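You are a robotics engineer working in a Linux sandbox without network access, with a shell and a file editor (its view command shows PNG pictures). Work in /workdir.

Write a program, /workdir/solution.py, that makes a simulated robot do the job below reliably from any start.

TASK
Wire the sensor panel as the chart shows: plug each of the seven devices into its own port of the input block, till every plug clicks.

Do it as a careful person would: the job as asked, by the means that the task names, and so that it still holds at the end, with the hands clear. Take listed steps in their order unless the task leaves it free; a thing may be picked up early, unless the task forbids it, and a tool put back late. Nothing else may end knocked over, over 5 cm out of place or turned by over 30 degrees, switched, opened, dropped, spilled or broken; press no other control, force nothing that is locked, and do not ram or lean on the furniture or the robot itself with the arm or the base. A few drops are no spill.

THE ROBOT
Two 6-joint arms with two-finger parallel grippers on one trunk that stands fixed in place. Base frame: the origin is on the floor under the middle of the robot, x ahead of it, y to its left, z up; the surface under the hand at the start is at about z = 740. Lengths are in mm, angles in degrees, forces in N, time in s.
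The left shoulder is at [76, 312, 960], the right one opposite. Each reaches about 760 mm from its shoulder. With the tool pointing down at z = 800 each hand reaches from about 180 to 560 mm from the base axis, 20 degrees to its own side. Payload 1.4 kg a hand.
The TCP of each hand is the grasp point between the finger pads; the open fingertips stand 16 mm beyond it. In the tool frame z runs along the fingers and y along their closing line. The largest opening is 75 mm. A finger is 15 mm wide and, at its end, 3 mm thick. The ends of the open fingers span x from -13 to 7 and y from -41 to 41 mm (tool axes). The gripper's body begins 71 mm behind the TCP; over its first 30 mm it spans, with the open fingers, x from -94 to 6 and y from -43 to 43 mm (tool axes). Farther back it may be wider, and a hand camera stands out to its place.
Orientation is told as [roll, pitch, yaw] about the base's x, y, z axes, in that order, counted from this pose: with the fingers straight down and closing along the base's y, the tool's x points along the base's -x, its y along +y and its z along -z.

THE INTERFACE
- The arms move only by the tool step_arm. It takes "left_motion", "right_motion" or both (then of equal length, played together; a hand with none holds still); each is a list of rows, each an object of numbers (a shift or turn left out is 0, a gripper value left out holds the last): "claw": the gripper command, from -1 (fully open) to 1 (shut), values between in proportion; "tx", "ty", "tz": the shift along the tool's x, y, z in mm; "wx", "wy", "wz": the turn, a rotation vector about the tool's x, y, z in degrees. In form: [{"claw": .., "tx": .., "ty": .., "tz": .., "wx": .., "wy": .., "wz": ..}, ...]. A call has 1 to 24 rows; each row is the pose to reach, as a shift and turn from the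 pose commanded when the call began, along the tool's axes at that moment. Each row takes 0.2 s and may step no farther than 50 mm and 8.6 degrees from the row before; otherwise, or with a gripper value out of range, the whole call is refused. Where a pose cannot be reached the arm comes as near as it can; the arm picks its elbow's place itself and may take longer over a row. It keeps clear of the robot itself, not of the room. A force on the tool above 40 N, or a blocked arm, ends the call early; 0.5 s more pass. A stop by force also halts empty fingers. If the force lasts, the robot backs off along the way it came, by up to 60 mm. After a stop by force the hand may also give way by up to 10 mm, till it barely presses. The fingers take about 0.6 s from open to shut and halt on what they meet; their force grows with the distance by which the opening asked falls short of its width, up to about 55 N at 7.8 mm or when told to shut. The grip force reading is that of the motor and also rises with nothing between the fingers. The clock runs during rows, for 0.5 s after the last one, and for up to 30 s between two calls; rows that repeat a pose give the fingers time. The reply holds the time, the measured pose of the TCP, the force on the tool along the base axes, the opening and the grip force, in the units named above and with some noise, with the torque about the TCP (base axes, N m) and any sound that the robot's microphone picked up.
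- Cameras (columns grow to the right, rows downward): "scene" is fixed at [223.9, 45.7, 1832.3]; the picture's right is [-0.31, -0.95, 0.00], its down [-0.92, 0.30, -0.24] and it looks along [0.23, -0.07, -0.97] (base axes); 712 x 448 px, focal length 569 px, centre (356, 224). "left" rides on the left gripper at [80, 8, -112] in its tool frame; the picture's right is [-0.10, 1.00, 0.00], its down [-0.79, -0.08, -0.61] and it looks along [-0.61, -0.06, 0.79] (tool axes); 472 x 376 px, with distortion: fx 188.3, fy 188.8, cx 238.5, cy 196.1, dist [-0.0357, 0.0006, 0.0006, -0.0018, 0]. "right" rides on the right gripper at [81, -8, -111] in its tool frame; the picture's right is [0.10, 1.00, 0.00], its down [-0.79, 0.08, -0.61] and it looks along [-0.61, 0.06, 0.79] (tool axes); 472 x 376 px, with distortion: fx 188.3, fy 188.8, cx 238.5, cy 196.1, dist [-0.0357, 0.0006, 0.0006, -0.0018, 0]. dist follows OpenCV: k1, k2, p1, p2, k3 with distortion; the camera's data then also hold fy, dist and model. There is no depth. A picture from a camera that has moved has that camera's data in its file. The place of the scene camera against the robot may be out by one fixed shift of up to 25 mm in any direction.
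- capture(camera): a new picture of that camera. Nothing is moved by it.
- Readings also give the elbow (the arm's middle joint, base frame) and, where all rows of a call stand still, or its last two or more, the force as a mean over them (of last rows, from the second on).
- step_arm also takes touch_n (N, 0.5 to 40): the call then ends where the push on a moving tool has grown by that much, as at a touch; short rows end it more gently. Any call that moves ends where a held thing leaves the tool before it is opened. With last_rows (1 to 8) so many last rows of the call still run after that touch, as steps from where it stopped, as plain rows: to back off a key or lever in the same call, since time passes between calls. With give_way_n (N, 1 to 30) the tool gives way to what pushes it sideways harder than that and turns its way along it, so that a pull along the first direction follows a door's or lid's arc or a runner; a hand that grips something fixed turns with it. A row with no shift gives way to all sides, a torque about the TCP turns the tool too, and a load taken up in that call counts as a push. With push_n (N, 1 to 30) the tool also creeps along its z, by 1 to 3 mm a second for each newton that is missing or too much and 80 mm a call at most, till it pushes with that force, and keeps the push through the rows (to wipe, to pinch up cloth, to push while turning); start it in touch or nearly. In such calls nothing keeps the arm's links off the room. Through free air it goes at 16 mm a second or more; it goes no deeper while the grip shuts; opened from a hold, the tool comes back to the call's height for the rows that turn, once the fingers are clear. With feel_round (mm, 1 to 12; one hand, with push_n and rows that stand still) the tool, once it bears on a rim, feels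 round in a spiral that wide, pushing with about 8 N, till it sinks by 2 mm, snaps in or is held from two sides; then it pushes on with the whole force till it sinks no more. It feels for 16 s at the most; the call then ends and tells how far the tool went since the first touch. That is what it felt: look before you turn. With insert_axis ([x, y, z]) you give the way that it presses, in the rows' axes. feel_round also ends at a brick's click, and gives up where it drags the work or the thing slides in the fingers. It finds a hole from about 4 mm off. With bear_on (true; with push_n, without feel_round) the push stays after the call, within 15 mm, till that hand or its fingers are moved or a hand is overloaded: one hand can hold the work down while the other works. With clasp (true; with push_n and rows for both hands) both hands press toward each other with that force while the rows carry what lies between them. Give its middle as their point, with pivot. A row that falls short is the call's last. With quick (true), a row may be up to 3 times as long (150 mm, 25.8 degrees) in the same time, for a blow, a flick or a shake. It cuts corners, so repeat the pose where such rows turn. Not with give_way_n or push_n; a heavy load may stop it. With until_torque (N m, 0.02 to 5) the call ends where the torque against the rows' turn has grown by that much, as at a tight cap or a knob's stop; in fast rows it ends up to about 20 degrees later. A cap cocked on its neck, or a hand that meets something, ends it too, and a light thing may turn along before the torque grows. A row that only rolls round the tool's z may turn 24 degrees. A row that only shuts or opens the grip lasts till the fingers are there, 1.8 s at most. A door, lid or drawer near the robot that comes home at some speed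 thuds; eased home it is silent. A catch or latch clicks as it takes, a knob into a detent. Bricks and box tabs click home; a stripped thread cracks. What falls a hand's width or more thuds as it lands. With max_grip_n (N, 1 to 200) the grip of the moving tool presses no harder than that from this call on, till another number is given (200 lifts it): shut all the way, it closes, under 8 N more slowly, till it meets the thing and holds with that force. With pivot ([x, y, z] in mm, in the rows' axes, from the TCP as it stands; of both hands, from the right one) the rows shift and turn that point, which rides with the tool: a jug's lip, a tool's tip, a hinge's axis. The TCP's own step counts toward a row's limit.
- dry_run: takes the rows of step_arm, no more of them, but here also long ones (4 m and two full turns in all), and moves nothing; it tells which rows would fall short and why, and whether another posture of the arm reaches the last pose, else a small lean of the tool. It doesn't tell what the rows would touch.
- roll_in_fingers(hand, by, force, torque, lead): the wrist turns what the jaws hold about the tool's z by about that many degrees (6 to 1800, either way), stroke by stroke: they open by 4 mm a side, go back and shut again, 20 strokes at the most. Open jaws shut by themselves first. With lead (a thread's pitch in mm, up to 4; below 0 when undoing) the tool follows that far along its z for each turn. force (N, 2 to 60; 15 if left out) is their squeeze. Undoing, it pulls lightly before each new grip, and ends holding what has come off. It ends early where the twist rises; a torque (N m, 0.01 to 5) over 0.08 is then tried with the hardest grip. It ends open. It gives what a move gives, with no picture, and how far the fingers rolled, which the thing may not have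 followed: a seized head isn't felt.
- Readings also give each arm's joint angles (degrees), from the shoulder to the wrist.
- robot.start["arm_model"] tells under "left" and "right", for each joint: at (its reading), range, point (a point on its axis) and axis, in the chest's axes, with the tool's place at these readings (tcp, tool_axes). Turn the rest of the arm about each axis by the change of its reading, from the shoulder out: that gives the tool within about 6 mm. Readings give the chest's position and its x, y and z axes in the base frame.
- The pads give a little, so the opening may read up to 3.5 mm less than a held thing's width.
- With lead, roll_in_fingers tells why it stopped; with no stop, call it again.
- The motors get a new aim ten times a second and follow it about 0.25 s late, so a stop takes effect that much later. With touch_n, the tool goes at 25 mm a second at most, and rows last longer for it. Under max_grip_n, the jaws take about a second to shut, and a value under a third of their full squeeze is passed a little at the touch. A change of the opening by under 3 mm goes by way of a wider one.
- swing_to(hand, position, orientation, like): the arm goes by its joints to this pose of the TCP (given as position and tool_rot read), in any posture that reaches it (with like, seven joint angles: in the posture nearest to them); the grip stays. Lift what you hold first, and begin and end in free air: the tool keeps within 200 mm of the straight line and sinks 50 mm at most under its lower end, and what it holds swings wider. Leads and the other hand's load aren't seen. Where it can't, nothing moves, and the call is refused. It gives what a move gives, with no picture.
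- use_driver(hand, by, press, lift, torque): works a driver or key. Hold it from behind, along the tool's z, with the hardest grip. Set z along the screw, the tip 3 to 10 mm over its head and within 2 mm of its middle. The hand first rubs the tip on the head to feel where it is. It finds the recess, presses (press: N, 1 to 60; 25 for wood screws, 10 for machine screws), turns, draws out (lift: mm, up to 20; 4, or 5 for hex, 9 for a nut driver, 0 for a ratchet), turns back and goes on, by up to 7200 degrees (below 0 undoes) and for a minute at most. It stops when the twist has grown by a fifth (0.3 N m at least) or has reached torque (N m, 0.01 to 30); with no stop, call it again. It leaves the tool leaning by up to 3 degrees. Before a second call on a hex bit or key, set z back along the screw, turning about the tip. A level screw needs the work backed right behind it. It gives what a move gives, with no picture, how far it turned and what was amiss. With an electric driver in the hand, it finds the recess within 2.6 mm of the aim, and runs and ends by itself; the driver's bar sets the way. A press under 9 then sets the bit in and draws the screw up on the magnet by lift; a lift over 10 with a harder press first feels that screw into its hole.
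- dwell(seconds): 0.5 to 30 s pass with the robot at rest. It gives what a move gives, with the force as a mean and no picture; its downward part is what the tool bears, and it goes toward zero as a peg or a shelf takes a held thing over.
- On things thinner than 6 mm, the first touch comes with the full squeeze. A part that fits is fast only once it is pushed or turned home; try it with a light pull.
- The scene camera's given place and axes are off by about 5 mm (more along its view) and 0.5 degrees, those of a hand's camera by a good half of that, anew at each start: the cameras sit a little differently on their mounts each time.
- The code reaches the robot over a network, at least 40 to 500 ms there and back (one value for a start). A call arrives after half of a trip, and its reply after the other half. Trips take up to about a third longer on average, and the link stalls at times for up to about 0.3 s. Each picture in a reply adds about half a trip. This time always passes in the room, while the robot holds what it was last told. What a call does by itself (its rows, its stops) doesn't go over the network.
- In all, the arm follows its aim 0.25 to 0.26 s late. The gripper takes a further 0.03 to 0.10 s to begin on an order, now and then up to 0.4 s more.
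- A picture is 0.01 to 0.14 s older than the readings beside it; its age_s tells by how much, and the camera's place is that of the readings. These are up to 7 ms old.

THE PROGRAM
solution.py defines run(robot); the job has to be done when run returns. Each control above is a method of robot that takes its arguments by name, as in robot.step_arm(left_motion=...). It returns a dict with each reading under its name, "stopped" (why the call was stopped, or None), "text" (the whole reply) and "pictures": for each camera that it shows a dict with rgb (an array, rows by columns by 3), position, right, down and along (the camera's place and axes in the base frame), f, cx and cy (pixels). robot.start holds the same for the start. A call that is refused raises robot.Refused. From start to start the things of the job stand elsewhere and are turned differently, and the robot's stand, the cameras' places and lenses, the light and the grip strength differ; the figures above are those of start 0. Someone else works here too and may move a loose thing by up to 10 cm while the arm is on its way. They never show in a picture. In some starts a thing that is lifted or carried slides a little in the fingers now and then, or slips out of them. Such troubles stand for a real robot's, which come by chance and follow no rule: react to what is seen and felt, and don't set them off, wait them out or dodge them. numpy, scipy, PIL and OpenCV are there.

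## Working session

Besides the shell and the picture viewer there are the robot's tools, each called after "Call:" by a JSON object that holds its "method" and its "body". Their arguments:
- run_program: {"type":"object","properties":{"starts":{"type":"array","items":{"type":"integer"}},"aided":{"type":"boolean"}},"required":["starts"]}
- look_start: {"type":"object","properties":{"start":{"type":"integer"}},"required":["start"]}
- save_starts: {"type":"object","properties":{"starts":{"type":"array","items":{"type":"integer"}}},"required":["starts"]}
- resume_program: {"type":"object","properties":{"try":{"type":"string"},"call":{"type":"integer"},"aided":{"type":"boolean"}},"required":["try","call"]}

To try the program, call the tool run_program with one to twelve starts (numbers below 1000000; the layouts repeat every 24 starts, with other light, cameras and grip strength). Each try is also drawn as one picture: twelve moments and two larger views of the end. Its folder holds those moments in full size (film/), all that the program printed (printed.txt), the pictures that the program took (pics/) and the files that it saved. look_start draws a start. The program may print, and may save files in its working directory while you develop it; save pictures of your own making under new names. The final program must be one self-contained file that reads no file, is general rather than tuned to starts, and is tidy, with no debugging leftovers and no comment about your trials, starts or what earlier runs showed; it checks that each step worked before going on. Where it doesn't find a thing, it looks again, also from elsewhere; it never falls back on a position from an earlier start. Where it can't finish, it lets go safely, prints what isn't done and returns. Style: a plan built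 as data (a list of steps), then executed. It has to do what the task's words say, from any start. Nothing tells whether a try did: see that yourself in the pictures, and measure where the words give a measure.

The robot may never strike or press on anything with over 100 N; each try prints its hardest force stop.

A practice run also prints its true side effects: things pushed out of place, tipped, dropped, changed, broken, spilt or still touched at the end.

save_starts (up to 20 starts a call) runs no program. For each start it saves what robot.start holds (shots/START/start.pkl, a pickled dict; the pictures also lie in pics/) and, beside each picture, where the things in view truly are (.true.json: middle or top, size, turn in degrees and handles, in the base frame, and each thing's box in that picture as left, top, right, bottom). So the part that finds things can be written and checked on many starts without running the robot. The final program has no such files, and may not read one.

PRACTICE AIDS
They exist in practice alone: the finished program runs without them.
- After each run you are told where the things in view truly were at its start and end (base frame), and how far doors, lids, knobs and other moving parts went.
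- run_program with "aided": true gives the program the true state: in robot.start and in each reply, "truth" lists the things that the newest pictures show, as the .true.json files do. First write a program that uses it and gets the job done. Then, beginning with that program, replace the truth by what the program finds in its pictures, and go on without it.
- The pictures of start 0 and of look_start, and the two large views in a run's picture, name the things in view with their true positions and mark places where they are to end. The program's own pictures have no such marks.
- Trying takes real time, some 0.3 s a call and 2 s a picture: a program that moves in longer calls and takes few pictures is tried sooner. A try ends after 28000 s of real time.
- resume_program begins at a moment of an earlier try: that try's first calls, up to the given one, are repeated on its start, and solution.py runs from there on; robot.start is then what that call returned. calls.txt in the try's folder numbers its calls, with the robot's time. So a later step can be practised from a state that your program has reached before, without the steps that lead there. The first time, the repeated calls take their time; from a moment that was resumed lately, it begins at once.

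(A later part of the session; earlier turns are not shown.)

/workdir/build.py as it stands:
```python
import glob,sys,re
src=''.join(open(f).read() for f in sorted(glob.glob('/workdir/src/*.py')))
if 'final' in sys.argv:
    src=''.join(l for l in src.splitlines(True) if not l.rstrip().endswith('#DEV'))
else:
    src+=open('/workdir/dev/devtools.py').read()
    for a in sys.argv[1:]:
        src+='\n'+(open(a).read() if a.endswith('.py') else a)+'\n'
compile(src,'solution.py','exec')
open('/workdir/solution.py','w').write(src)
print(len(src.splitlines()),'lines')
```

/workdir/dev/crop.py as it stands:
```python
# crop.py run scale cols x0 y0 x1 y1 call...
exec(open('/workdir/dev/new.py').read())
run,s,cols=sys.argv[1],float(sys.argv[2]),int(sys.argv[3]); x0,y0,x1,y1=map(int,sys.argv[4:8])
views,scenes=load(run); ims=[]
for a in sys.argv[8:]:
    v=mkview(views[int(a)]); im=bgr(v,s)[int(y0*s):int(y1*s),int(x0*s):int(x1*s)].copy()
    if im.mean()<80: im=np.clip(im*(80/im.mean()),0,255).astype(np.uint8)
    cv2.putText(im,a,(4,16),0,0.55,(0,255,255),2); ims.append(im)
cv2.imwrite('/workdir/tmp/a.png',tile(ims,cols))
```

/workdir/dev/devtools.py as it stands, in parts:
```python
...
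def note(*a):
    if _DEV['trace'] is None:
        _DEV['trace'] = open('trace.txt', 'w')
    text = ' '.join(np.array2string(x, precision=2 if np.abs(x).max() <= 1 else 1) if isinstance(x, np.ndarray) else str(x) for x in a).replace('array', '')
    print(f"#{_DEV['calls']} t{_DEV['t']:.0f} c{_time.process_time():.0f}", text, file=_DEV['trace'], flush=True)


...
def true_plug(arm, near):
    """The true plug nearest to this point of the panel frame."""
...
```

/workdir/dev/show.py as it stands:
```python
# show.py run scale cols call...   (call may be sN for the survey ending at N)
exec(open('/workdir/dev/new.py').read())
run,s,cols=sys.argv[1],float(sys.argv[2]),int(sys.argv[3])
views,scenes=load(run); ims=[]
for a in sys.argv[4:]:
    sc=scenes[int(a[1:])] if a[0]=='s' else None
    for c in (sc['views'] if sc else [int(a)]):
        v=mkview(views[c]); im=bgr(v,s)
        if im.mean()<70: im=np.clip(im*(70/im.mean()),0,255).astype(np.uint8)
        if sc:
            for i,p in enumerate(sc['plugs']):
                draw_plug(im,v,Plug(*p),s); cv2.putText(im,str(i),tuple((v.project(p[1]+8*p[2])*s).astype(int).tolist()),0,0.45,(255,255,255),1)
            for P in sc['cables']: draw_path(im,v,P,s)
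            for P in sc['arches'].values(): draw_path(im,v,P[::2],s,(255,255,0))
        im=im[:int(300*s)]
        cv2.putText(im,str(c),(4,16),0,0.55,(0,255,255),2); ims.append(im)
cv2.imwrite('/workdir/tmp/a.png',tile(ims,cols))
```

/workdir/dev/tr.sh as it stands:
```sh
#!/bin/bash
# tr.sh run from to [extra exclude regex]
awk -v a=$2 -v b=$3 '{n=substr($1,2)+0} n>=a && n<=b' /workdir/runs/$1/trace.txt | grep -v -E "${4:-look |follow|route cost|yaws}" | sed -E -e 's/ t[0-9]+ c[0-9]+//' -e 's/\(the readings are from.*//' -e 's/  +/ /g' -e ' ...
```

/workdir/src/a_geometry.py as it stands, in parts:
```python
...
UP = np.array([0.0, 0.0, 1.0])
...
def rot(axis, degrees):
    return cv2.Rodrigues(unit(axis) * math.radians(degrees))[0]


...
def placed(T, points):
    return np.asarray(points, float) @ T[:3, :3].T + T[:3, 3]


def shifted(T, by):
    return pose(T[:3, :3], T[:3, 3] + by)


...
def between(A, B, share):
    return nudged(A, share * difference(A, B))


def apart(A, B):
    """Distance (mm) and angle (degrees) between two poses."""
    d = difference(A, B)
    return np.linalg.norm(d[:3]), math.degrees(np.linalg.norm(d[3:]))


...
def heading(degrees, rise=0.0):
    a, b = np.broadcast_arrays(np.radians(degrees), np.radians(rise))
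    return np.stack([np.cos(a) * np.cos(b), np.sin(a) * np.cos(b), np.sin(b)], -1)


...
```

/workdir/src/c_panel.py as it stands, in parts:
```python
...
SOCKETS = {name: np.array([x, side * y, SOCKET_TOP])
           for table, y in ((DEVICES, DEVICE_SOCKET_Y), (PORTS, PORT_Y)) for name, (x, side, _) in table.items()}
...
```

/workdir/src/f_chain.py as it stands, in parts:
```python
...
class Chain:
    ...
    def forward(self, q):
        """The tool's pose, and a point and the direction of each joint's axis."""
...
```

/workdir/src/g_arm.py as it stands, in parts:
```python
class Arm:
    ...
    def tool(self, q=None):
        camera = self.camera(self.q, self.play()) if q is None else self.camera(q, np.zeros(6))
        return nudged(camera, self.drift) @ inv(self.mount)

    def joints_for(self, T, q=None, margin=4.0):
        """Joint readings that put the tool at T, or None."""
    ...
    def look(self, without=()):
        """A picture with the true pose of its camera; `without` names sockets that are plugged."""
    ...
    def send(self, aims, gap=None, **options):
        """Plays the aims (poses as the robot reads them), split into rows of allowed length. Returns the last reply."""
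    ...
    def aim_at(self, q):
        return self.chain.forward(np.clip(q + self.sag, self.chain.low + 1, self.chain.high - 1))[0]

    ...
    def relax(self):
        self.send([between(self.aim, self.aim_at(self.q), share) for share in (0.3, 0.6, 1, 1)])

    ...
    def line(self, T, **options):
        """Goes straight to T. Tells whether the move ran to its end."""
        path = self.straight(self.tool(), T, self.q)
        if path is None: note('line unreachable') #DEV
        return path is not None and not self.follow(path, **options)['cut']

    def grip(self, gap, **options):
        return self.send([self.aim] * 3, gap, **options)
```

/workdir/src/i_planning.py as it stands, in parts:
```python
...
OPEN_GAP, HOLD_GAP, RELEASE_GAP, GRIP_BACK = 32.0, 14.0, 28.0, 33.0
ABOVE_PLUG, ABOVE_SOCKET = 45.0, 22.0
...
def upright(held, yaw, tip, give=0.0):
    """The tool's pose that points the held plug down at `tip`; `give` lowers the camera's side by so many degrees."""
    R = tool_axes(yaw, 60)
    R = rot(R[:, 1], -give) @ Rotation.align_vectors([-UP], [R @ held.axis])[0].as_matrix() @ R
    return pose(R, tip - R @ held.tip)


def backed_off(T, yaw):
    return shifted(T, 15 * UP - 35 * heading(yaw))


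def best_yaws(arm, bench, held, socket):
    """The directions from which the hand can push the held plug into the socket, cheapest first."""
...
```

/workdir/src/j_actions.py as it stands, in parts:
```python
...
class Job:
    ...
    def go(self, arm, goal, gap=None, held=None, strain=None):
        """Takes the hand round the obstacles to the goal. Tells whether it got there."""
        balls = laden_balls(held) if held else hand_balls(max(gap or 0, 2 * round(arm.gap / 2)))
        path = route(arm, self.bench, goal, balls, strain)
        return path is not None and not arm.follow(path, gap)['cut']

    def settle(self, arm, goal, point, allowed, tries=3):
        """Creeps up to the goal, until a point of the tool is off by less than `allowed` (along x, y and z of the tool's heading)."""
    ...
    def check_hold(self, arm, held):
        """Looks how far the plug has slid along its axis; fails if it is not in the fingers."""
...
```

Call:
{"method": "resume_program", "body": {"try": "014_start16", "call": 368, "aided": true}}

```text
start 16: the program ran to its end; ended at 720 s after 13 calls; force stops 12, the hardest at 50 N; side effects: sp plug vacuum b is still touched; sp lead vacuum is still touched; picture: runs/015_start16/film.png
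truly, at the start (base frame, mm): green lead middle [617.0, 403.0, 743.0]; green plug middle [629.0, 307.0, 748.0], turned -3.0 degrees; green plug middle [587.0, 311.0, 748.0], turned -3.0 degrees; yellow lead middle [492.0, 379.0, 743.0]; yellow plug middle [524.0, 288.0, 748.0], turned 9.0 degrees; yellow plug middle [483.0, 283.0, 748.0], turned 9.0 degrees; yellow lead middle [397.0, 358.0, 743.0]; yellow plug middle [429.0, 267.0, 748.0], turned 9.0 degrees; yellow plug middle [388.0, 262.0, 748.0], turned 9.0 degrees; yellow lead middle [295.0, 350.0, 743.0]; yellow plug middle [327.0, 259.0, 748.0], turned 9.0 degrees; yellow plug middle [285.0, 254.0, 748.0], turned 9.0 degrees; black lead middle [582.0, -289.0, 743.0]; black plug middle [595.0, -193.0, 748.0], turned 7.0 degrees; black plug middle [553.0, -197.0, 748.0], turned 7.0 degrees; yellow lead middle [491.0, -307.0, 743.0]
truly, at the end (base frame, mm): green lead middle [617.0, 403.0, 743.0]; green plug middle [629.0, 307.0, 748.0], turned -3.0 degrees; green plug middle [587.0, 311.0, 748.0], turned -3.0 degrees; yellow lead middle [492.0, 379.0, 743.0]; yellow plug middle [524.0, 288.0, 748.0], turned 9.0 degrees; yellow plug middle [483.0, 282.0, 748.0], turned 9.0 degrees; yellow lead middle [398.0, 358.0, 743.0]; yellow plug middle [426.0, 266.0, 748.0], turned 6.0 degrees; yellow plug middle [387.0, 263.0, 748.0], turned 6.0 degrees; yellow lead middle [438.0, 269.0, 762.0]; yellow plug middle [433.0, 191.0, 779.0], turned -142.0 degrees; yellow plug middle [361.0, 226.0, 748.0], turned 107.0 degrees; black lead middle [582.0, -289.0, 743.0]; black plug middle [595.0, -193.0, 748.0], turned 7.0 degrees; black plug middle [553.0, -197.0, 748.0], turned 7.0 degrees; yellow lead middle [491.0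, -307.0, 743.0]
```

```bash
cd /workdir && W=330 bash dev/tr.sh 015_start16 0 999
```

```text
#369 call swing_to right F [-0.6, 0.1, -0.5] gap 14.4 {'hand': 'right'} []
#370 start F None M None model [-2.3 -0. 6. ] [-0. -0. -1.] seen True [-2.4 -0.4 6.4] [0. -0. -1.] true ([433.0, 191.0, 779.0], 'tilt', 102, 'yaw', -142.0, [761.0, 797.0]) q [43.6 37.2 116.2 -35.6 116.5 16.8] off [1. 0.]
#370 ['green lead', 'green plug', 'green plug', 'yellow lead', 'yellow plug', 'yellow plug', 'yellow lead', 'yellow plug', 'yellow plug', 'yellow lead', 'yellow plug', 'yellow plug', 'black lead', 'black plug', 'black plug', 'yellow lead']
#370 settle [-0.92 -0.43 0.45]
#371 hover F None M None model [-2.4 -0.4 6.4] [0. -0. -1.] seen True [-2.4 -0.4 6.5] [0. -0. -1.] true ([433.0, 191.0, 779.0], 'tilt', 102, 'yaw', -142.0, [761.0, 797.0]) q [43.6 37.2 116.2 -35.6 116.5 16.8] off [1. 0.]
#373 lowered F None M None model [2.4 1.5 -0.7] [0.03 0.01 -1. ] seen True [1.5 0.8 -0.2] [0.02 0.01 -1. ] true ([433.0, 191.0, 779.0], 'tilt', 102, 'yaw', -142.0, [761.0, 797.0]) q [43.9 39.4 116.2 -39.1 117.4 17.2] off [15. 1.]
#375 press 6 F [-3.0, -1.8, 5.9] M [-0.09, 0.17, -0.01] model [2.1 0.5 -0.6] [0.02 0.01 -1. ] seen True [1.9 0.7 -0.5] [0.02 0.01 -1. ] true ([433.0, 191.0, 779.0], 'tilt', 102, 'yaw', -142.0, [761.0, 797.0]) q [43.9 39.4 116.1 -39. 117.3 17.2] off [37. 6.]
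#377 press 12 F [-3.6, -0.9, 12.6] M [-0.15, 0.15, -0.11] model [1.9 0.3 -2.9] [0.02 0.01 -1. ] seen True [2.2 0.5 -1.1] [0.03 0.01 -1. ] true ([433.0, 191.0, 779.0], 'tilt', 102, 'yaw', -142.0, [761.0, 797.0]) q [43.9 39.7 116.5 -39.7 117. 17.3] off [73. 12.]
#378 call step_arm right F [-2.6, -0.4, 13.8] gap 14.4 ['heard: snap']
#379 press 15 F [-2.6, -0.4, 13.8] M [-0.22, 0.07, -0.15] model [2.4 0.7 -5.7] [0.03 0.01 -1. ] seen True [1.3 1.5 -6.8] [0.02 -0. -1. ] true ([433.0, 191.0, 779.0], 'tilt', 102, 'yaw', -142.0, [761.0, 797.0]) q [43.9 40.5 116.7 -40.8 117. 17.4] off [88. 14.]
#381 relaxed F None M None model [3.9 -0. -3.7] [0.03 -0.01 -1. ] seen True [1.7 0.9 -5. ] [0.03 0.01 -1. ] true ([433.0, 191.0, 779.0], 'tilt', 102, 'yaw', -142.0, [761.0, 797.0]) q [43.9 40.2 116.7 -41.2 117.5 17.2] off [3. 1.]
```

```bash
cd /workdir && python3 dev/crop.py 015_start16 4 5 200 120 290 210 371 373 377 379 381; cp tmp/a.png tmp/b.png; python3 dev/crop.py 014_start16 4 5 200 120 290 210 363 366 370 380 386; python3 -c "
import cv2,numpy as np
cv2.imwrite('tmp/a.png',np.vstack([cv2.imread('tmp/b.png'),cv2.imread('tmp/a.png')]))" || grep -E "look " runs/014_start16/trace.txt | awk '{n=substr($1,2)+0} n>360&&n<390{print $1}' | xargs
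```

```text
Traceback (most recent call last):
  File "/workdir/dev/crop.py", line 6, in <module>
    v=mkview(views[int(a)]); im=bgr(v,s)[int(y0*s):int(y1*s),int(x0*s):int(x1*s)].copy()
             ~~~~~^^^^^^^^
KeyError: 363
```

```bash
cd /workdir && python3 dev/crop.py 014_start16 4 5 200 120 290 210 362 365 367 370 386 2>&1 | tail -1; grep -E "look " runs/014_start16/trace.txt | awk '{n=substr($1,2)+0} n>360&&n<390{print $1}' | xargs;  python3 -c "
import cv2,numpy as np
cv2.imwrite('tmp/a.png',np.vstack([cv2.imread('tmp/b.png'),cv2.imread('tmp/a.png')]))"
```

```text
#362 #365 #367 #370 #375 #379 #381 #386
```

View /workdir/tmp/a.png

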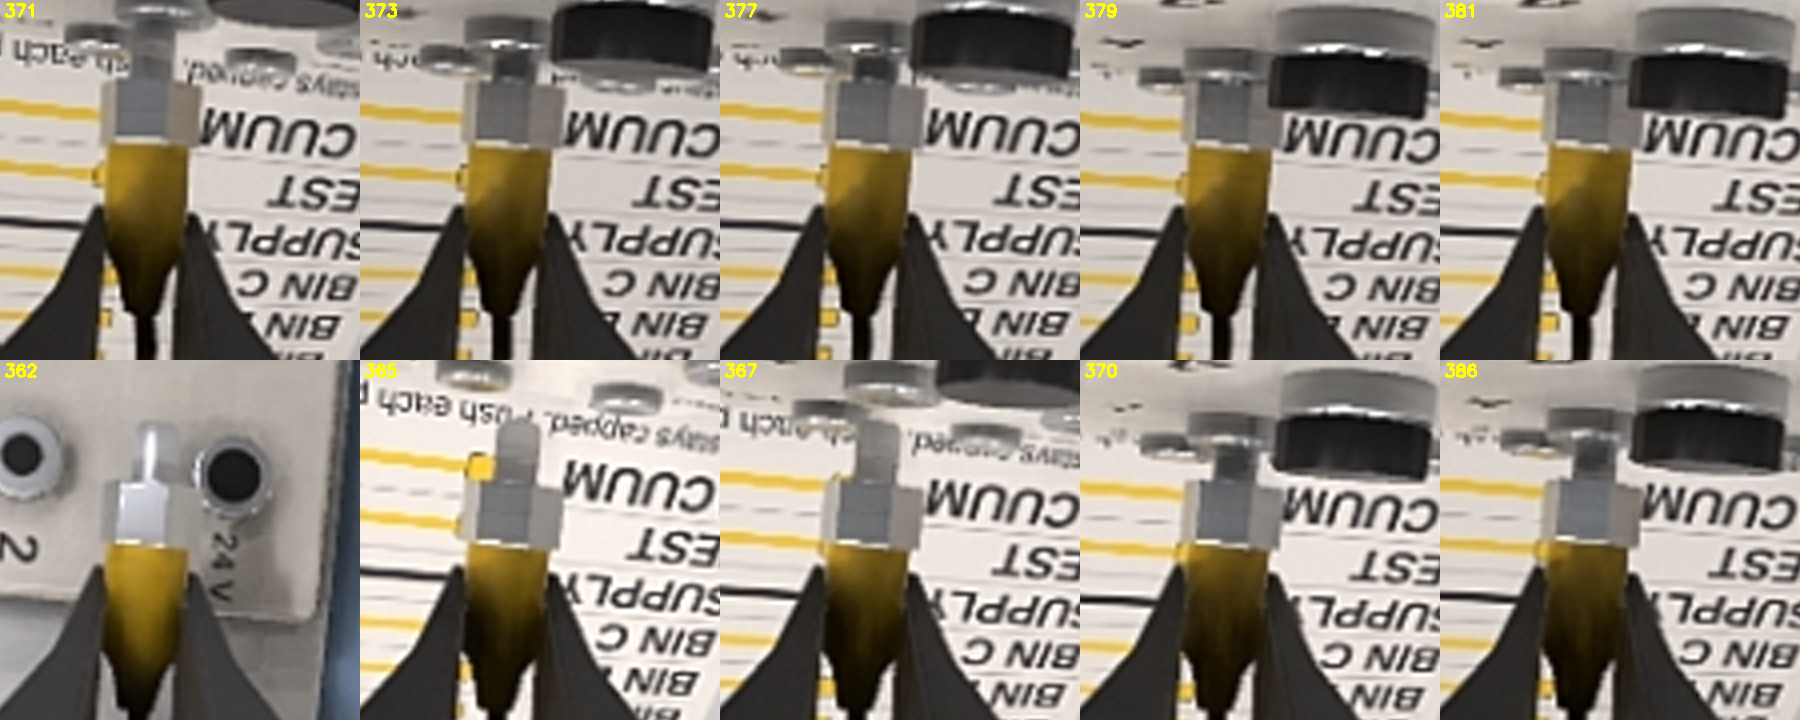

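```bash
cd /workdir && W=260 bash dev/tr.sh 014_start16 85 112 "look |yaws|swing_to"; python3 dev/show.py 014_start16 1 3 s98 100 108; grep -E "look " runs/014_start16/trace.txt | awk '{n=substr($1,2)+0} n>87&&n<113{print $1}' | xargs
```

```text
#87 follow 1 miss [0.13 0.46 0.44 -0.47 0.15 -0.19] way [1. -1. 1. 1. 1. 1.] sag [-0.01 -0.34 -0.36 -0.25 0.07 -0.02] stick [0.8 1. 1. 1.2 0.9 1.2] q [22. 14. 159. -57. 93. 4.]
#87 === STEP plug_in ['1', 'BIN B']
#88 follow 1 miss [0.07 0.54 0.12 0.46 0.1 -0.07] way [1. -1. -1. 1. -1. 1.] sag [0.05 -0.1 -0.13 -0.44 0.13 -0.1 ] stick [0.8 0.9 1.1 1.2 1. 1.2] q [27. -18. 131. 28. 95. 11.]
#90 follow 1 miss [-0.09 -0.55 0.28 0.11 -0.35 -0.01] way [-1. 1. -1. 1. 1. -1.] sag [0.08 0.15 -0.06 -0.19 0.17 -0.12] stick [0.9 0.9 1.1 1.2 0.9 1.2] q [-5. 30. 77. 62. 75. -63.]
#91 route cost 1.9 length 0.8
#93 follow 1 miss [-0.05 0.12 -0.18 0.11 -0.6 0.01] way [1. 1. -1. 1. -0. 1.] sag [0.03 -0.11 0.07 -0.12 -0.01 -0.11] stick [0.9 0.8 1. 1.2 0.9 1.2] q [-13. 45. 60. 75. 69. 83.]
#95 follow 1 miss [0.2 -0.5 -0.24 0.29 0.21 0.23] way [-1. -1. 1. -1. 1. -1.] sag [0. -0.04 -0.02 -0.05 -0.28 -0.09] stick [0.9 0.8 1.1 1.2 0.9 1.2] q [-17. 19. 102. 69. 72. 53.]
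#97 follow 1 miss [0.06 0.12 -0.07 -0.22 0.24 -0.05] way [-1. -1. 1. -1. -1. -1.] sag [0.09 -0.27 -0.12 0.08 -0.15 0.02] stick [0.8 0.9 1. 1.2 1. 1.1] q [-1. -7. 125. 35. 83. -9.]
#98 survey [(0, 'y', 0.79, ([-88., 230., 8.]), -84, 0), (1, 'y', 0.68, ([49., 257., 8.]), -84, 0), (2, 'y', 0.77, ([-46., 236., 8.]), -84, 0), (3, 'y', 0.72, ([-99., 192., 10.]), -176, -8), (4, 'y', 0.73, ([7., 252., 8.]), -84, 0)] {(0, 2): 0.72, (1, 4): 0.74,
#98 choices True [(3, None)]
#98 choices False [(3, (([112., 15., 15., 148.]), 5.7))]
#99 follow 1 miss [-0.08 0.54 0.1 -0.92 0.22 0.2 ] way [1. 1. 1. -1. 1. 1.] sag [0.11 -0.18 -0.14 -0.03 -0.03 -0.01] stick [0.8 0.9 1. 1.2 0.9 1.1] q [7. 6. 145. -5. 85. 30.]
#100 close [0.7 -0.1 1.2] [-0.96 -0.08 -0.25] 0.74 0.62
#100 grip [106. 15. 15. 148.] 7.2
#101 follow 1 miss [0.2 1.2 -0.1 -1.5 0.8 0.1] way [-1. 1. 1. -1. -1. -1.] sag [0.06 0.08 -0.09 -0.44 0.07 0.08] stick [0.8 0.9 1. 1.3 1. 1.2] q [6. 13. 148. -16. 82. 29.]
#101 settle [-2.9 0. 4.5]
#102 follow 1 miss [-0. 1.1 -0.1 -1.2 0.6 0.2] way [1. 1. -1. -1. 1. 1.] sag [0.16 0.52 -0.13 -0.84 0.4 0.13] stick [0.8 1. 1. 1.4 0.9 1.1] q [6. 13. 148. -16. 82. 29.]
#102 settle [-2.4 -0.3 3.9]
#103 call step_arm left F [-4.0, 2.0, 10.2] gap 31.9 ['stopped in row 5 (left hand): the force on the tool passed its limit at 42 N 
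#103 follow 0 miss [1. 4.6 0. -4.6 2.6 0.3] way [-0. 1. 1. -1. 1. 1.] sag [0.1 0.9 -0.2 -1.2 0.6 0.2] stick [0.8 1.1 1. 1.5 0.9 1.2] q [5. 14. 148. -17. 80. 28.]
#105 call step_arm left F [-3.0, 1.7, 6.5] gap 31.9 ['stopped in row 5 (left hand): the force on the tool passed its limit at 45 N 
#105 follow 0 miss [1.2 6. 0.2 -6.1 3. 0.4] way [1. 1. 1. -1. 1. 1.] sag [0.1 0.9 -0.2 -1.2 0.6 0.2] stick [0.8 1.1 1. 1.5 0.9 1.2] q [5. 14. 148. -17. 80. 28.]
#107 call step_arm left F [-3.0, 2.0, 5.2] gap 32.0 ['stopped in row 5 (left hand): the force on the tool passed its limit at 46 N 
#107 follow 0 miss [1.2 7.7 0.3 -7.8 3. 0.3] way [1. 1. 1. -1. 1. 1.] sag [0.1 0.9 -0.2 -1.2 0.6 0.2] stick [0.8 1.1 1. 1.5 0.9 1.2] q [5. 14. 149. -17. 80. 28.]
#108 at grip [0.61 0.07 0.16] 0.49 tool off [-3.4 -1. 16.3]
#108 held back 31.4 deep -16.2 side 6.0 lean 105
#111 follow 1 miss [-0.16 -0.85 -0.12 0.98 -0.69 -0.02] way [1. -1. -1. 1. 1. 0.] sag [0.1 0.9 -0.2 -1.2 0.6 0.2] stick [0.8 1.1 1. 1.5 0.9 1.2] q [5. 7. 147. -9. 79. 29.]
#112 hold gap 0.0 slide -18.2 score 0.03 tip [17. -0. 23.1]
#112 SETBACK 1 the plug is not in the fingers
#89 #91 #94 #96 #98 #100 #108 #112
```

```bash
cd /workdir && python3 dev/show.py 014_start16 1.2 3 89 91 96 98 100 108
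```

```text
(no output)
```

View /workdir/tmp/a.png

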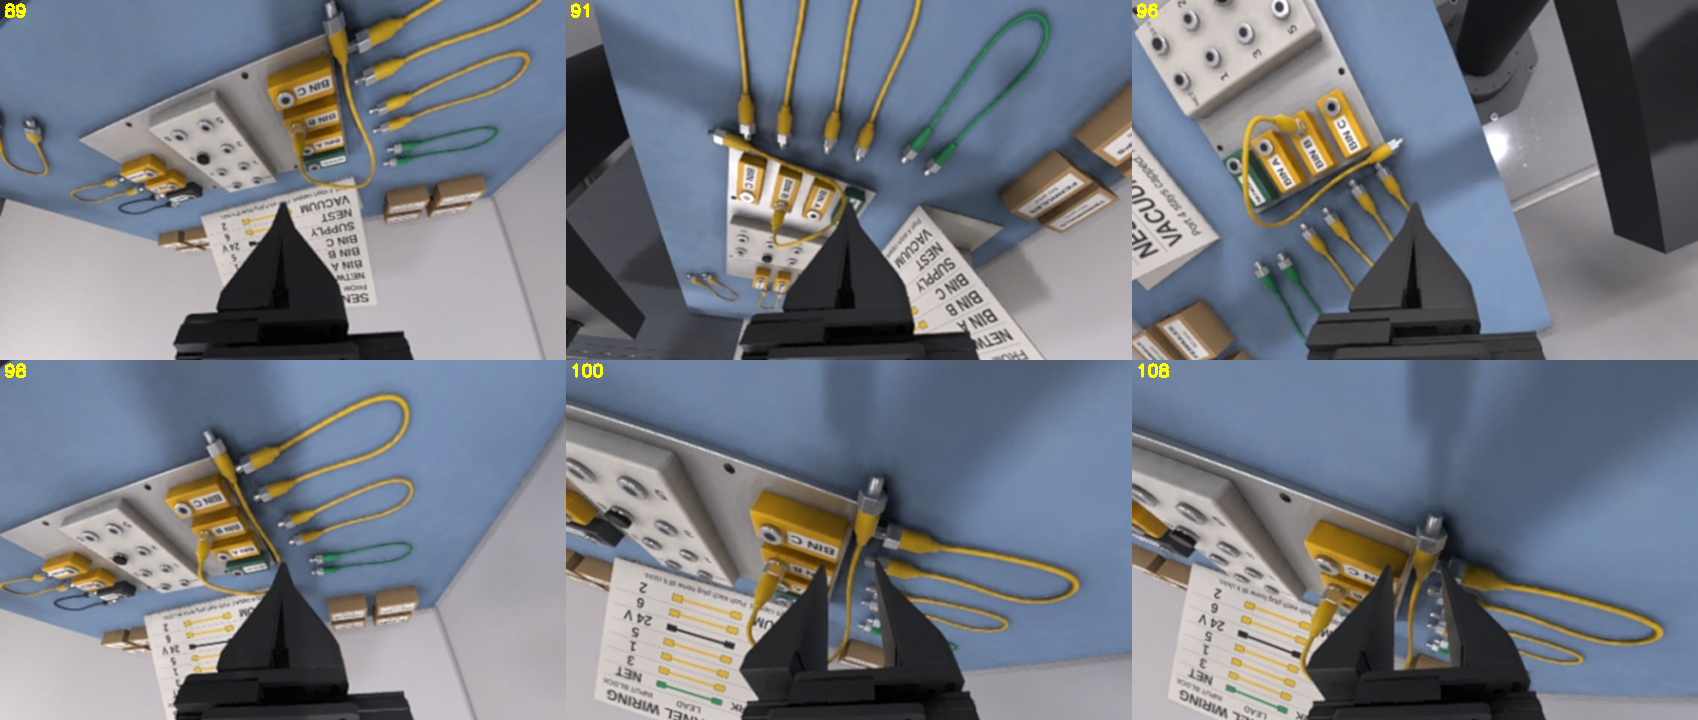

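```bash
cd /workdir && ls runs/014_start5/film; python3 - <<'E'
import cv2,glob
fs=sorted(glob.glob('/workdir/runs/014_start5/film/*'))
print([cv2.imread(f).shape for f in fs][-3:])
E
grep -E "STEP|SETBACK|survey|choices|grip \[" runs/014_start5/trace.txt | cut -c1-330
```

```text
00_0s.png
01_26s.png
02_52s.png
03_104s.png
04_148s.png
05_185s.png
06_232s.png
07_289s.png
08_359s.png
09_504s.png
10_635s.png
11_752s.png
[(400, 640, 3), (400, 640, 3), (400, 640, 3)]
#0 t0 c1 === STEP rest ['left']
#0 t0 c1 === STEP rest ['right']
#0 t0 c1 === STEP find_panel ['left']
#10 t14 c5 === STEP rest ['left']
#11 t19 c5 === STEP find_panel ['right']
#21 t32 c6 === STEP rest ['right']
#22 t36 c7 === STEP plug_in ['BIN B', '1']
#31 t54 c17 survey [(0, 'y', 0.73, ([-47., 252.,   8.]), -90, 0), (1, 'y', 0.79, ([-165.,  119.,    8.]), -99, 0), (2, 'y', 0.68, ([ 39., 223.,   8.]), -80, 0), (3, 'y', 0.7, ([ -3., 216.,   8.]), -79, 0), (4, 'y', 0.77, ([-123.,  113.,    8.]), -100, 0), (5, 'y', 0.68, ([-89., 252.,   8.]), -91, 0)] {(1, 4): 0.91, (2, 3): 0.84,
#31 t54 c20 choices True [(0, (([59.,  0.,  0., 99.]), 0.0)), (1, (([ 59.,   0.,   0., 130.]), 0.0)), (2, (([59.,  0.,  0., 83.]), 0.0)), (3, (([59.,  0.,  0., 99.]), 0.0)), (4, (([ 63.,   8.,   0., 126.]), 1.2)), (5, (([ 59.,   0.,   0., 111.]), 1.4))]
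#34 t72 c21 grip [ 59.   0.   0. 130.] 0.0
#37 t75 c21 at grip [-0.09 -0.67  0.  ] 0.75 tool off [-1.7 -0.9  1.2]
#54 t101 c24 === STEP plug_in ['1', 'BIN B']
#65 t125 c38 survey [(0, 'y', 0.78, ([-79., 250.,   8.]), -83, 0), (1, 'y', 0.75, ([-47., 252.,   8.]), -91, 0), (2, 'y', 0.69, ([ -3., 216.,   8.]), -79, 0), (3, 'y', 0.68, ([ 39., 223.,   8.]), -79, 0), (4, 'y', 0.79, ([-117.,  105.,    8.]), -108, 0)] {(0, 1): 0.8, (1, 3): 0.87, (2, 3): 0.92, (3, 2): 0.91, (4, 'BIN B'): 0.81,
#65 t125 c38 choices True [(4, (([ 63.,  16.,  10., 132.]), 4.2))]
#67 t140 c39 grip [ 63.  16.  10. 132.] 4.2
#72 t146 c40 at grip [-0.41 -0.66  0.  ] 0.75 tool off [-2.  -3.7  5.6]
#148 t237 c46 === STEP plug_in ['VACUUM', '2']
#158 t259 c55 survey [(0, 'y', 0.73, ([  36., -251.,    8.]), 90, 0), (1, 'y', 0.81, ([-131., -239.,    8.]), 91, 0), (2, 'y', 0.8, ([-173., -239.,    8.]), 91, 0), (3, 'y', 0.74, ([  -5., -251.,    8.]), 90, 0)] {(1, 2): 0.77, (2, 1): 0.77, (3, 0): 0.69}
#158 t259 c57 choices True [(0, (([59.,  0.,  0., 69.]), 0.1)), (1, (([ 59.,   0.,   0., 124.]), 0.0)), (2, (([ 59.,   0.,   0., 133.]), 0.0)), (3, (([59.,  0.,  0., 86.]), 3.4))]
#161 t275 c58 grip [ 59.   0.   0. 124.] 0.0
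#164 t278 c58 at grip [0.14 0.08 0.  ] 0.73 tool off [-0.7  0.4  1.1]
#250 t389 c63 SETBACK VACUUM the plug does not click
#261 t411 c74 survey [(0, 'y', 0.74, ([  36., -251.,    8.]), 89, 0), (1, 'y', 0.62, ([ 15., -95.,  24.]), 148, -19), (2, 'y', 0.8, ([-127., -186.,    8.]), 173, 0), (3, 'y', 0.75, ([  -5., -252.,    8.]), 89, 0), (4, 'y', 0.5, ([  46., -177.,   28.]), -105, -8), (5, 'y', 0.46, ([  49., -124.,   35.]), 98, 3)] {(0, 3): 0.7, (1, 
#261 t411 c76 choices True [(0, (([59.,  0.,  0., 70.]), 0.0)), (1, None), (2, (([ 63.,  -8., -10.,  83.]), 1.7)), (3, (([59.,  0.,  0., 87.]), 0.0)), (4, None), (5, None)]
#264 t431 c78 grip [59.  0.  0. 87.] 0.0
#269 t436 c78 at grip [-0.12  0.37  0.  ] 0.71 tool off [-1.6 -0.4  1.8]
#356 t553 c85 SETBACK VACUUM the plug does not click
#367 t574 c93 survey [(0, 'y', 0.75, ([-115., -144.,   13.]), 158, -14), (1, 'y', 0.7, ([ 138., -181.,    8.]), 14, 0), (2, 'y', 0.46, ([  -3., -172.,   39.]), 62, 3), (3, 'y', 0.31, ([  36., -204.,   27.]), 31, -22), (4, 'y', 0.45, ([  7., -75.,  19.]), 139, 13)] {(2, 1): 0.6, (4, 0): 0.68}
#367 t574 c95 choices True [(0, (([ 54.,  -8., -28., 106.]), 6.9)), (1, None), (2, (([ 61.,   0.,  10., 110.]), 1.1)), (3, None), (4, None)]
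#370 t590 c96 grip [ 63.   8.  10. 100.] 2.8
#375 t596 c96 at grip [1.6 3.  0.2] 0.28 tool off [-1.2  1.4  7.6]
#378 t599 c97 SETBACK VACUUM the plug is not in the fingers
#389 t624 c104 survey [(0, 'y', 0.7, ([ 156., -178.,    8.]), 15, 0), (1, 'y', 0.77, ([-121., -150.,   10.]), 156, -7), (2, 'y', 0.34, ([-10., -89.,  22.]), 158, -16), (3, 'y', 0.35, ([   7., -218.,   13.]), -172, -16)] {(0, 1): 0.96, (1, 0): 0.96, (2, 1): 0.72}
#389 t624 c106 choices True [(0, None), (1, (([ 59.,   0., -20.,  98.]), 2.6)), (2, None), (3, None)]
#391 t635 c107 grip [ 58.   0. -10.  91.] 1.6
#396 t641 c107 at grip [-0.13 -0.06 -0.01] 0.76 tool off [ 0.5 -0.7  5. ]
#477 t744 c113 SETBACK VACUUM the plug does not click
#479 t748 c113 === STEP plug_in ['2', 'VACUUM']
#479 t748 c113 === STEP rest ['left']
#479 t748 c113 === STEP rest ['right']
```

```bash
cd /workdir && python3 - <<'E'
import cv2,numpy as np
a=[cv2.imread(f'/workdir/runs/014_start5/film/{n}.png') for n in ('03_104s','06_232s','07_289s','11_752s')]
cv2.imwrite('tmp/a.png',np.vstack([np.hstack(a[:2]),np.hstack(a[2:])]))
E
grep -E "before|lowered|pressed|hold gap|held back" runs/014_start5/trace.txt | awk '{n=substr($1,2)+0} n>160&&n<300' | sed -E 's/ t[0-9]+ c[0-9]+//; s/  +/ /g' | cut -c1-110 | grep -v "pressed 6\|pressed 24" | head -50
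```

```text
#164 held back 32.6 deep 1.1 side 0.8 lean 59
#167 hold gap 14.5 slide 0.2 score 0.41 tip [28.7 0. 27.1]
#169 hold gap 14.5 slide -0.8 score 0.33 tip [28. 0. 26.7]
#171 before VACUUM yaw 15.0 ahead -2.5 tip [-1.7 -0.4 6.4]
#173 lowered tip [ 0.2 0. -5.2] axis [ 0.02 0. -1. ]
#175 pressed 12 F [-3.1, -0.4, 11.4] tip [-0.4 0.2 -7. ] axis [ 0.04 0.01 -1. ] False
#176 pressed 18 F [-1.2, 0.4, 13.6] tip [-1.6 0.4 -8.9] axis [ 0.07 0.01 -1. ] False
#182 hold gap 14.5 slide 0.3 score 0.36 tip [28.3 0. 26.8]
#187 before VACUUM yaw 15.0 ahead -6 tip [-12.8 -2.9 1.4]
#189 lowered tip [-5.8 0.1 -4.5] axis [ 0.01 0. -1. ]
#191 pressed 12 F [0.9, -0.4, 10.2] tip [-6.9 0.8 -6. ] axis [ 0.04 0.01 -1. ] False
#192 pressed 18 F [0.2, -0.3, 12.4] tip [-8.1 0.5 -7.6] axis [ 0.07 0.02 -1. ] False
#198 hold gap 14.5 slide 1.0 score 0.26 tip [29.1 0. 27.3]
#203 before VACUUM yaw 15.0 ahead 1 tip [-0.2 0.6 4.7]
#205 lowered tip [ 6.9 1.7 -5.9] axis [ 0.02 0. -1. ]
#207 pressed 12 F [-1.1, -0.3, 11.3] tip [ 6.9 2.6 -7.4] axis [ 0.06 0.01 -1. ] False
#208 pressed 18 F [-1.8, -0.3, 12.8] tip [ 6.2 3.8 -9.2] axis [ 0.09 0.02 -1. ] False
#214 hold gap 14.5 slide 0.1 score 0.28 tip [29.2 0. 27.4]
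#218 before VACUUM yaw 15.0 ahead -2.5 tip [-2.9 -0.7 5.7]
#220 lowered tip [ 6.3 0.3 -3.8] axis [ 0.04 0. -1. ]
#222 pressed 12 F [-0.9, -0.3, 9.2] tip [ 6.3 1.5 -7.7] axis [ 0.06 0.01 -1. ] False
#223 pressed 18 F [-1.0, 0.6, 12.2] tip [ 5.4 1.5 -9.7] axis [ 0.1 0.02 -1. ] False
#229 hold gap 14.5 slide 0.3 score 0.28 tip [29.5 0. 27.6]
#234 before VACUUM yaw 15.0 ahead -9 tip [-9. 0.3 5.9]
#236 lowered tip [-7.3 0.1 -6.2] axis [ 0.02 0. -1. ]
#238 pressed 12 F [-2.6, -0.9, 11.9] tip [-7.9 0.3 -7.3] axis [ 0.04 0.01 -1. ] False
#239 pressed 18 F [-0.9, 0.2, 13.1] tip [-9.1 1.5 -9.1] axis [ 0.07 0.02 -1. ] False
#244 hold gap 14.5 slide -1.0 score 0.28 tip [28.7 0. 27. ]
#247 before VACUUM yaw 15.0 ahead 4 tip [3.3 0.3 5.1]
#249 lowered tip [10.1 1.9 -5.5] axis [ 0.03 0.01 -1. ]
#269 held back 33.7 deep 0.4 side 1.5 lean 58
#272 hold gap 14.4 slide 0.5 score 0.43 tip [29.3 0. 28.7]
#275 hold gap 14.0 slide -3.7 score 0.35 tip [26.1 0. 26.8]
#278 before VACUUM yaw 15.0 ahead -2.5 tip [-2.8 0.4 6.1]
#280 lowered tip [-1.7 0.1 -3.5] axis [ 0.02 0.01 -1. ]
#282 pressed 12 F [-2.5, -1.0, 13.3] tip [-2.6 3.1 -4. ] axis [ 0.05 0.01 -1. ] False
#283 pressed 18 F [-1.6, -1.1, 14.4] tip [-3.8 3.1 -5.3] axis [ 0.08 0.02 -1. ] False
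#288 hold gap 14.0 slide -0.7 score 0.37 tip [25.6 0. 26.4]
#290 before VACUUM yaw 15.0 ahead -6 tip [-7.7 -0.7 2.8]
#292 lowered tip [-5.7 -0.2 -4.8] axis [ 0.01 0. -1. ]
#294 pressed 12 F [-3.2, 0.1, 12.9] tip [-6.7 1.3 -5.7] axis [ 0.04 0.01 -1. ] False
#295 pressed 18 F [-2.0, -0.4, 14.7] tip [-8.1 2. -7.1] axis [ 0.07 0.02 -1. ] False
```

View /workdir/tmp/a.png

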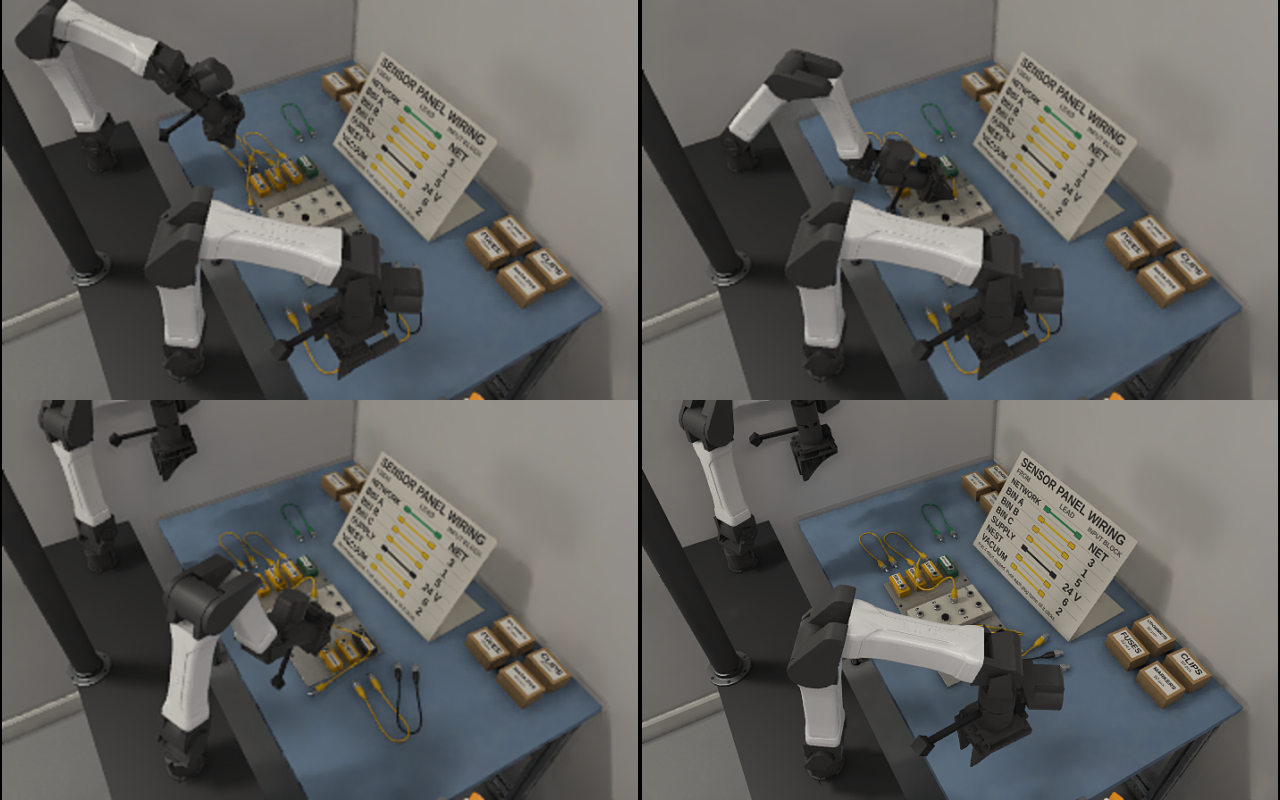

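```bash
cd /workdir && cat > dev/x2.py <<'E'
WIRING = [('BIN B', '1'), ('VACUUM', '2')]
def make_plan():
    plan = [(Job.rest, side) for side in ('left', 'right')]
    plan += [(step, side) for side in ('left', 'right') for step in (Job.find_panel, Job.rest)]
    return plan + [(Job.plug_in, *w) for w in WIRING]

def insert(self, arm, held, socket, strain):
    bench, mouth = self.bench, SOCKETS[socket]
    yaw = best_yaws(arm, bench, held, socket)[0]
    self.go(arm, upright(held, yaw, mouth + ABOVE_SOCKET * UP), held=held, strain=strain)
    def tip(): return rot(UP, -yaw) @ (placed(arm.tool(), held.tip) - mouth)
    def axis(): return (57.3 * rot(UP, -yaw) @ arm.tool()[:3, :3] @ held.axis)[:2]
    def report(name, reply=None):
        v = self.look(arm)
        note(name, 'F', reply and reply[arm.side + '_ft_force'], 'seen', int(v.locked), tip(), axis(), 'true', arm.sign > 0 and true_plug(arm, mouth + 20 * UP), 'q', arm.q, 'trail', arm.trail, 'off', np.round(apart(arm.aim, arm.reading), 1), reply and 'snap' in reply['text'])
    held = self.check_hold(arm, held)
    goal = upright(held, yaw, mouth - 2 * heading(yaw))
    arm.line(shifted(goal, 6 * UP), speed=0.3)
    self.look(arm)
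    self.settle(arm, shifted(goal, 6 * UP), held.tip, [1.8, 1.0, 4])
    report('X hover')
    arm.line(shifted(goal, -12 * UP), speed=0.08, free=False)
    report('X lowered')
    point = placed(arm.tool(), held.tip)
    q0 = arm.joints_for(upright(held, yaw, point - 3 * UP))
    F, origins, axes = arm.chain.forward(q0)
    J = np.cross(axes, placed(F, held.tip) - origins) / 1000
    for force in (9, 12, 14, 16, 18, 20, 22, 24, 26, 28):
        aim = arm.aim_at(q0 + arm.YIELD * (J @ [0, 0, -force]))
        reply = arm.send([between(arm.aim, aim, s) for s in (0.5, 1, 1, 1)])
        note('X sent', np.round(apart(aim, F), 1))
        report(f'X press {force}', reply)
        if reply['cut']:
            break
    arm.relax()
    report('X relaxed')
    bench.plugged.append(socket)
    arm.grip(RELEASE_GAP)
    arm.line(backed_off(arm.tool(), yaw), speed=0.5)
Job.insert = insert
E
python3 build.py dev/x2.py
```

```text
1500 lines
```

Call:
{"method": "run_program", "body": {"starts": [5,16,3], "aided": true}}

```text
start 5: the program ran to its end; ended at 192 s after 121 calls; force stops 0; side effects: none; picture: runs/016_start5/film.png
truly, at the start (base frame, mm): green lead middle [621.0, 361.0, 743.0]; green plug middle [631.0, 265.0, 748.0], turned -4.0 degrees; green plug middle [590.0, 269.0, 748.0], turned -4.0 degrees; yellow lead middle [476.0, 293.0, 743.0]; yellow plug middle [514.0, 204.0, 748.0], turned 13.0 degrees; yellow plug middle [473.0, 197.0, 748.0], turned 13.0 degrees; yellow lead middle [407.0, 327.0, 743.0]; yellow plug middle [428.0, 233.0, 748.0], turned 2.0 degrees; yellow plug middle [386.0, 233.0, 748.0], turned 2.0 degrees; yellow lead middle [345.0, 191.0, 743.0]; yellow plug middle [352.0, 95.0, 748.0], turned -6.0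 degrees; yellow plug middle [310.0, 101.0, 748.0], turned -6.0 degrees; black lead middle [543.0, -357.0, 744.0]; black plug middle [610.0, -290.0, 748.0], turned -31.0 degrees; black plug middle [576.0, -265.0, 748.0], turned -29.0 degrees; yellow lead middle [490.0, -357.0, 745.0]
truly, at the end (base frame, mm): green lead middle [621.0, 361.0, 743.0]; green plug middle [631.0, 265.0, 748.0], turned -4.0 degrees; green plug middle [590.0, 269.0, 748.0], turned -4.0 degrees; yellow lead middle [476.0, 293.0, 743.0]; yellow plug middle [514.0, 204.0, 748.0], turned 13.0 degrees; yellow plug middle [473.0, 197.0, 748.0], turned 13.0 degrees; yellow lead middle [408.0, 325.0, 743.0]; yellow plug middle [428.0, 232.0, 748.0], turned 1.0 degrees; yellow plug middle [399.0, 230.0, 748.0], turned 9.0 degrees; yellow lead middle [422.0, 164.0, 793.0]; yellow plug middle [350.0, 90.0, 748.0], turned -26.0 degrees; yellow plug middle [451.0, 113.0, 792.0], turned -166.0 degrees; black lead middle [543.0, -357.0, 744.0]; black plug middle [610.0, -290.0, 748.0], turned -31.0 degrees; black plug middle [576.0, -265.0, 748.0], turned -29.0 degrees; yellow lead middle [490.0, -357.0, 745.0]

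start 16: the program ran to its end; ended at 216 s after 124 calls; force stops 0; side effects: none; picture: runs/016_start16/film.png
truly, at the start (base frame, mm): green lead middle [617.0, 403.0, 743.0]; green plug middle [629.0, 307.0, 748.0], turned -3.0 degrees; green plug middle [587.0, 311.0, 748.0], turned -3.0 degrees; yellow lead middle [492.0, 379.0, 743.0]; yellow plug middle [524.0, 288.0, 748.0], turned 9.0 degrees; yellow plug middle [483.0, 283.0, 748.0], turned 9.0 degrees; yellow lead middle [397.0, 358.0, 743.0]; yellow plug middle [429.0, 267.0, 748.0], turned 9.0 degrees; yellow plug middle [388.0, 262.0, 748.0], turned 9.0 degrees; yellow lead middle [295.0, 350.0, 743.0]; yellow plug middle [327.0, 259.0, 748.0], turned 9.0 degrees; yellow plug middle [285.0, 254.0, 748.0], turned 9.0 degrees; black lead middle [582.0, -289.0, 743.0]; black plug middle [595.0, -193.0, 748.0], turned 7.0 degrees; black plug middle [553.0, -197.0, 748.0], turned 7.0 degrees; yellow lead middle [491.0, -307.0, 743.0]
truly, at the end (base frame, mm): green lead middle [617.0, 403.0, 743.0]; green plug middle [629.0, 307.0, 748.0], turned -3.0 degrees; green plug middle [587.0, 311.0, 748.0], turned -3.0 degrees; yellow lead middle [492.0, 379.0, 743.0]; yellow plug middle [524.0, 288.0, 748.0], turned 9.0 degrees; yellow plug middle [483.0, 283.0, 748.0], turned 9.0 degrees; yellow lead middle [401.0, 348.0, 743.0]; yellow plug middle [432.0, 254.0, 748.0], turned 11.0 degrees; yellow plug middle [407.0, 260.0, 748.0], turned 22.0 degrees; yellow lead middle [452.0, 225.0, 796.0]; yellow plug middle [451.0, 163.0, 792.0], turned -164.0 degrees; yellow plug middle [338.0, 234.0, 748.0], turned 92.0 degrees; black lead middle [582.0, -289.0, 743.0]; black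 plug middle [595.0, -193.0, 748.0], turned 7.0 degrees; black plug middle [553.0, -197.0, 748.0], turned 7.0 degrees; yellow lead middle [491.0, -307.0, 743.0]

start 3: the program ran to its end; ended at 197 s after 125 calls; force stops 0; side effects: none; picture: runs/016_start3/film.png
truly, at the start (base frame, mm): green lead middle [605.0, 287.0, 743.0]; green plug middle [603.0, 190.0, 748.0], turned -12.0 degrees; green plug middle [562.0, 201.0, 748.0], turned -12.0 degrees; yellow lead middle [487.0, 368.0, 743.0]; yellow plug middle [522.0, 278.0, 748.0], turned 11.0 degrees; yellow plug middle [481.0, 271.0, 748.0], turned 11.0 degrees; yellow lead middle [362.0, 233.0, 743.0]; yellow plug middle [359.0, 151.0, 748.0], turned 9.0 degrees; yellow plug middle [318.0, 145.0, 748.0], turned 10.0 degrees; yellow lead middle [312.0, 374.0, 743.0]; yellow plug middle [353.0, 286.0, 748.0], turned 14.0 degrees; yellow plug middle [312.0, 277.0, 748.0], turned 14.0 degrees; black lead middle [617.0, -352.0, 743.0]; black plug middle [617.0, -256.0, 748.0], turned 15.0 degrees; black plug middle [576.0, -265.0, 748.0], turned 15.0 degrees; yellow lead middle [491.0, -357.0, 743.0]
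truly, at the end (base frame, mm): green lead middle [605.0, 287.0, 743.0]; green plug middle [603.0, 190.0, 748.0], turned -12.0 degrees; green plug middle [562.0, 201.0, 748.0], turned -12.0 degrees; yellow lead middle [487.0, 368.0, 743.0]; yellow plug middle [522.0, 278.0, 748.0], turned 11.0 degrees; yellow plug middle [481.0, 271.0, 748.0], turned 11.0 degrees; yellow lead middle [365.0, 222.0, 743.0]; yellow plug middle [358.0, 149.0, 748.0], turned 8.0 degrees; yellow plug middle [330.0, 122.0, 748.0], turned 7.0 degrees; yellow lead middle [480.0, 151.0, 799.0]; yellow plug middle [397.0, 237.0, 751.0], turned -121.0 degrees; yellow plug middle [450.0, 113.0, 792.0], turned -165.0 degrees; black lead middle [617.0, -352.0, 743.0]; black plug middle [617.0, -256.0, 748.0], turned 15.0 degrees; black plug middle [576.0, -265.0, 748.0], turned 15.0 degrees; yellow lead middle [491.0, -357.0, 743.0]
```

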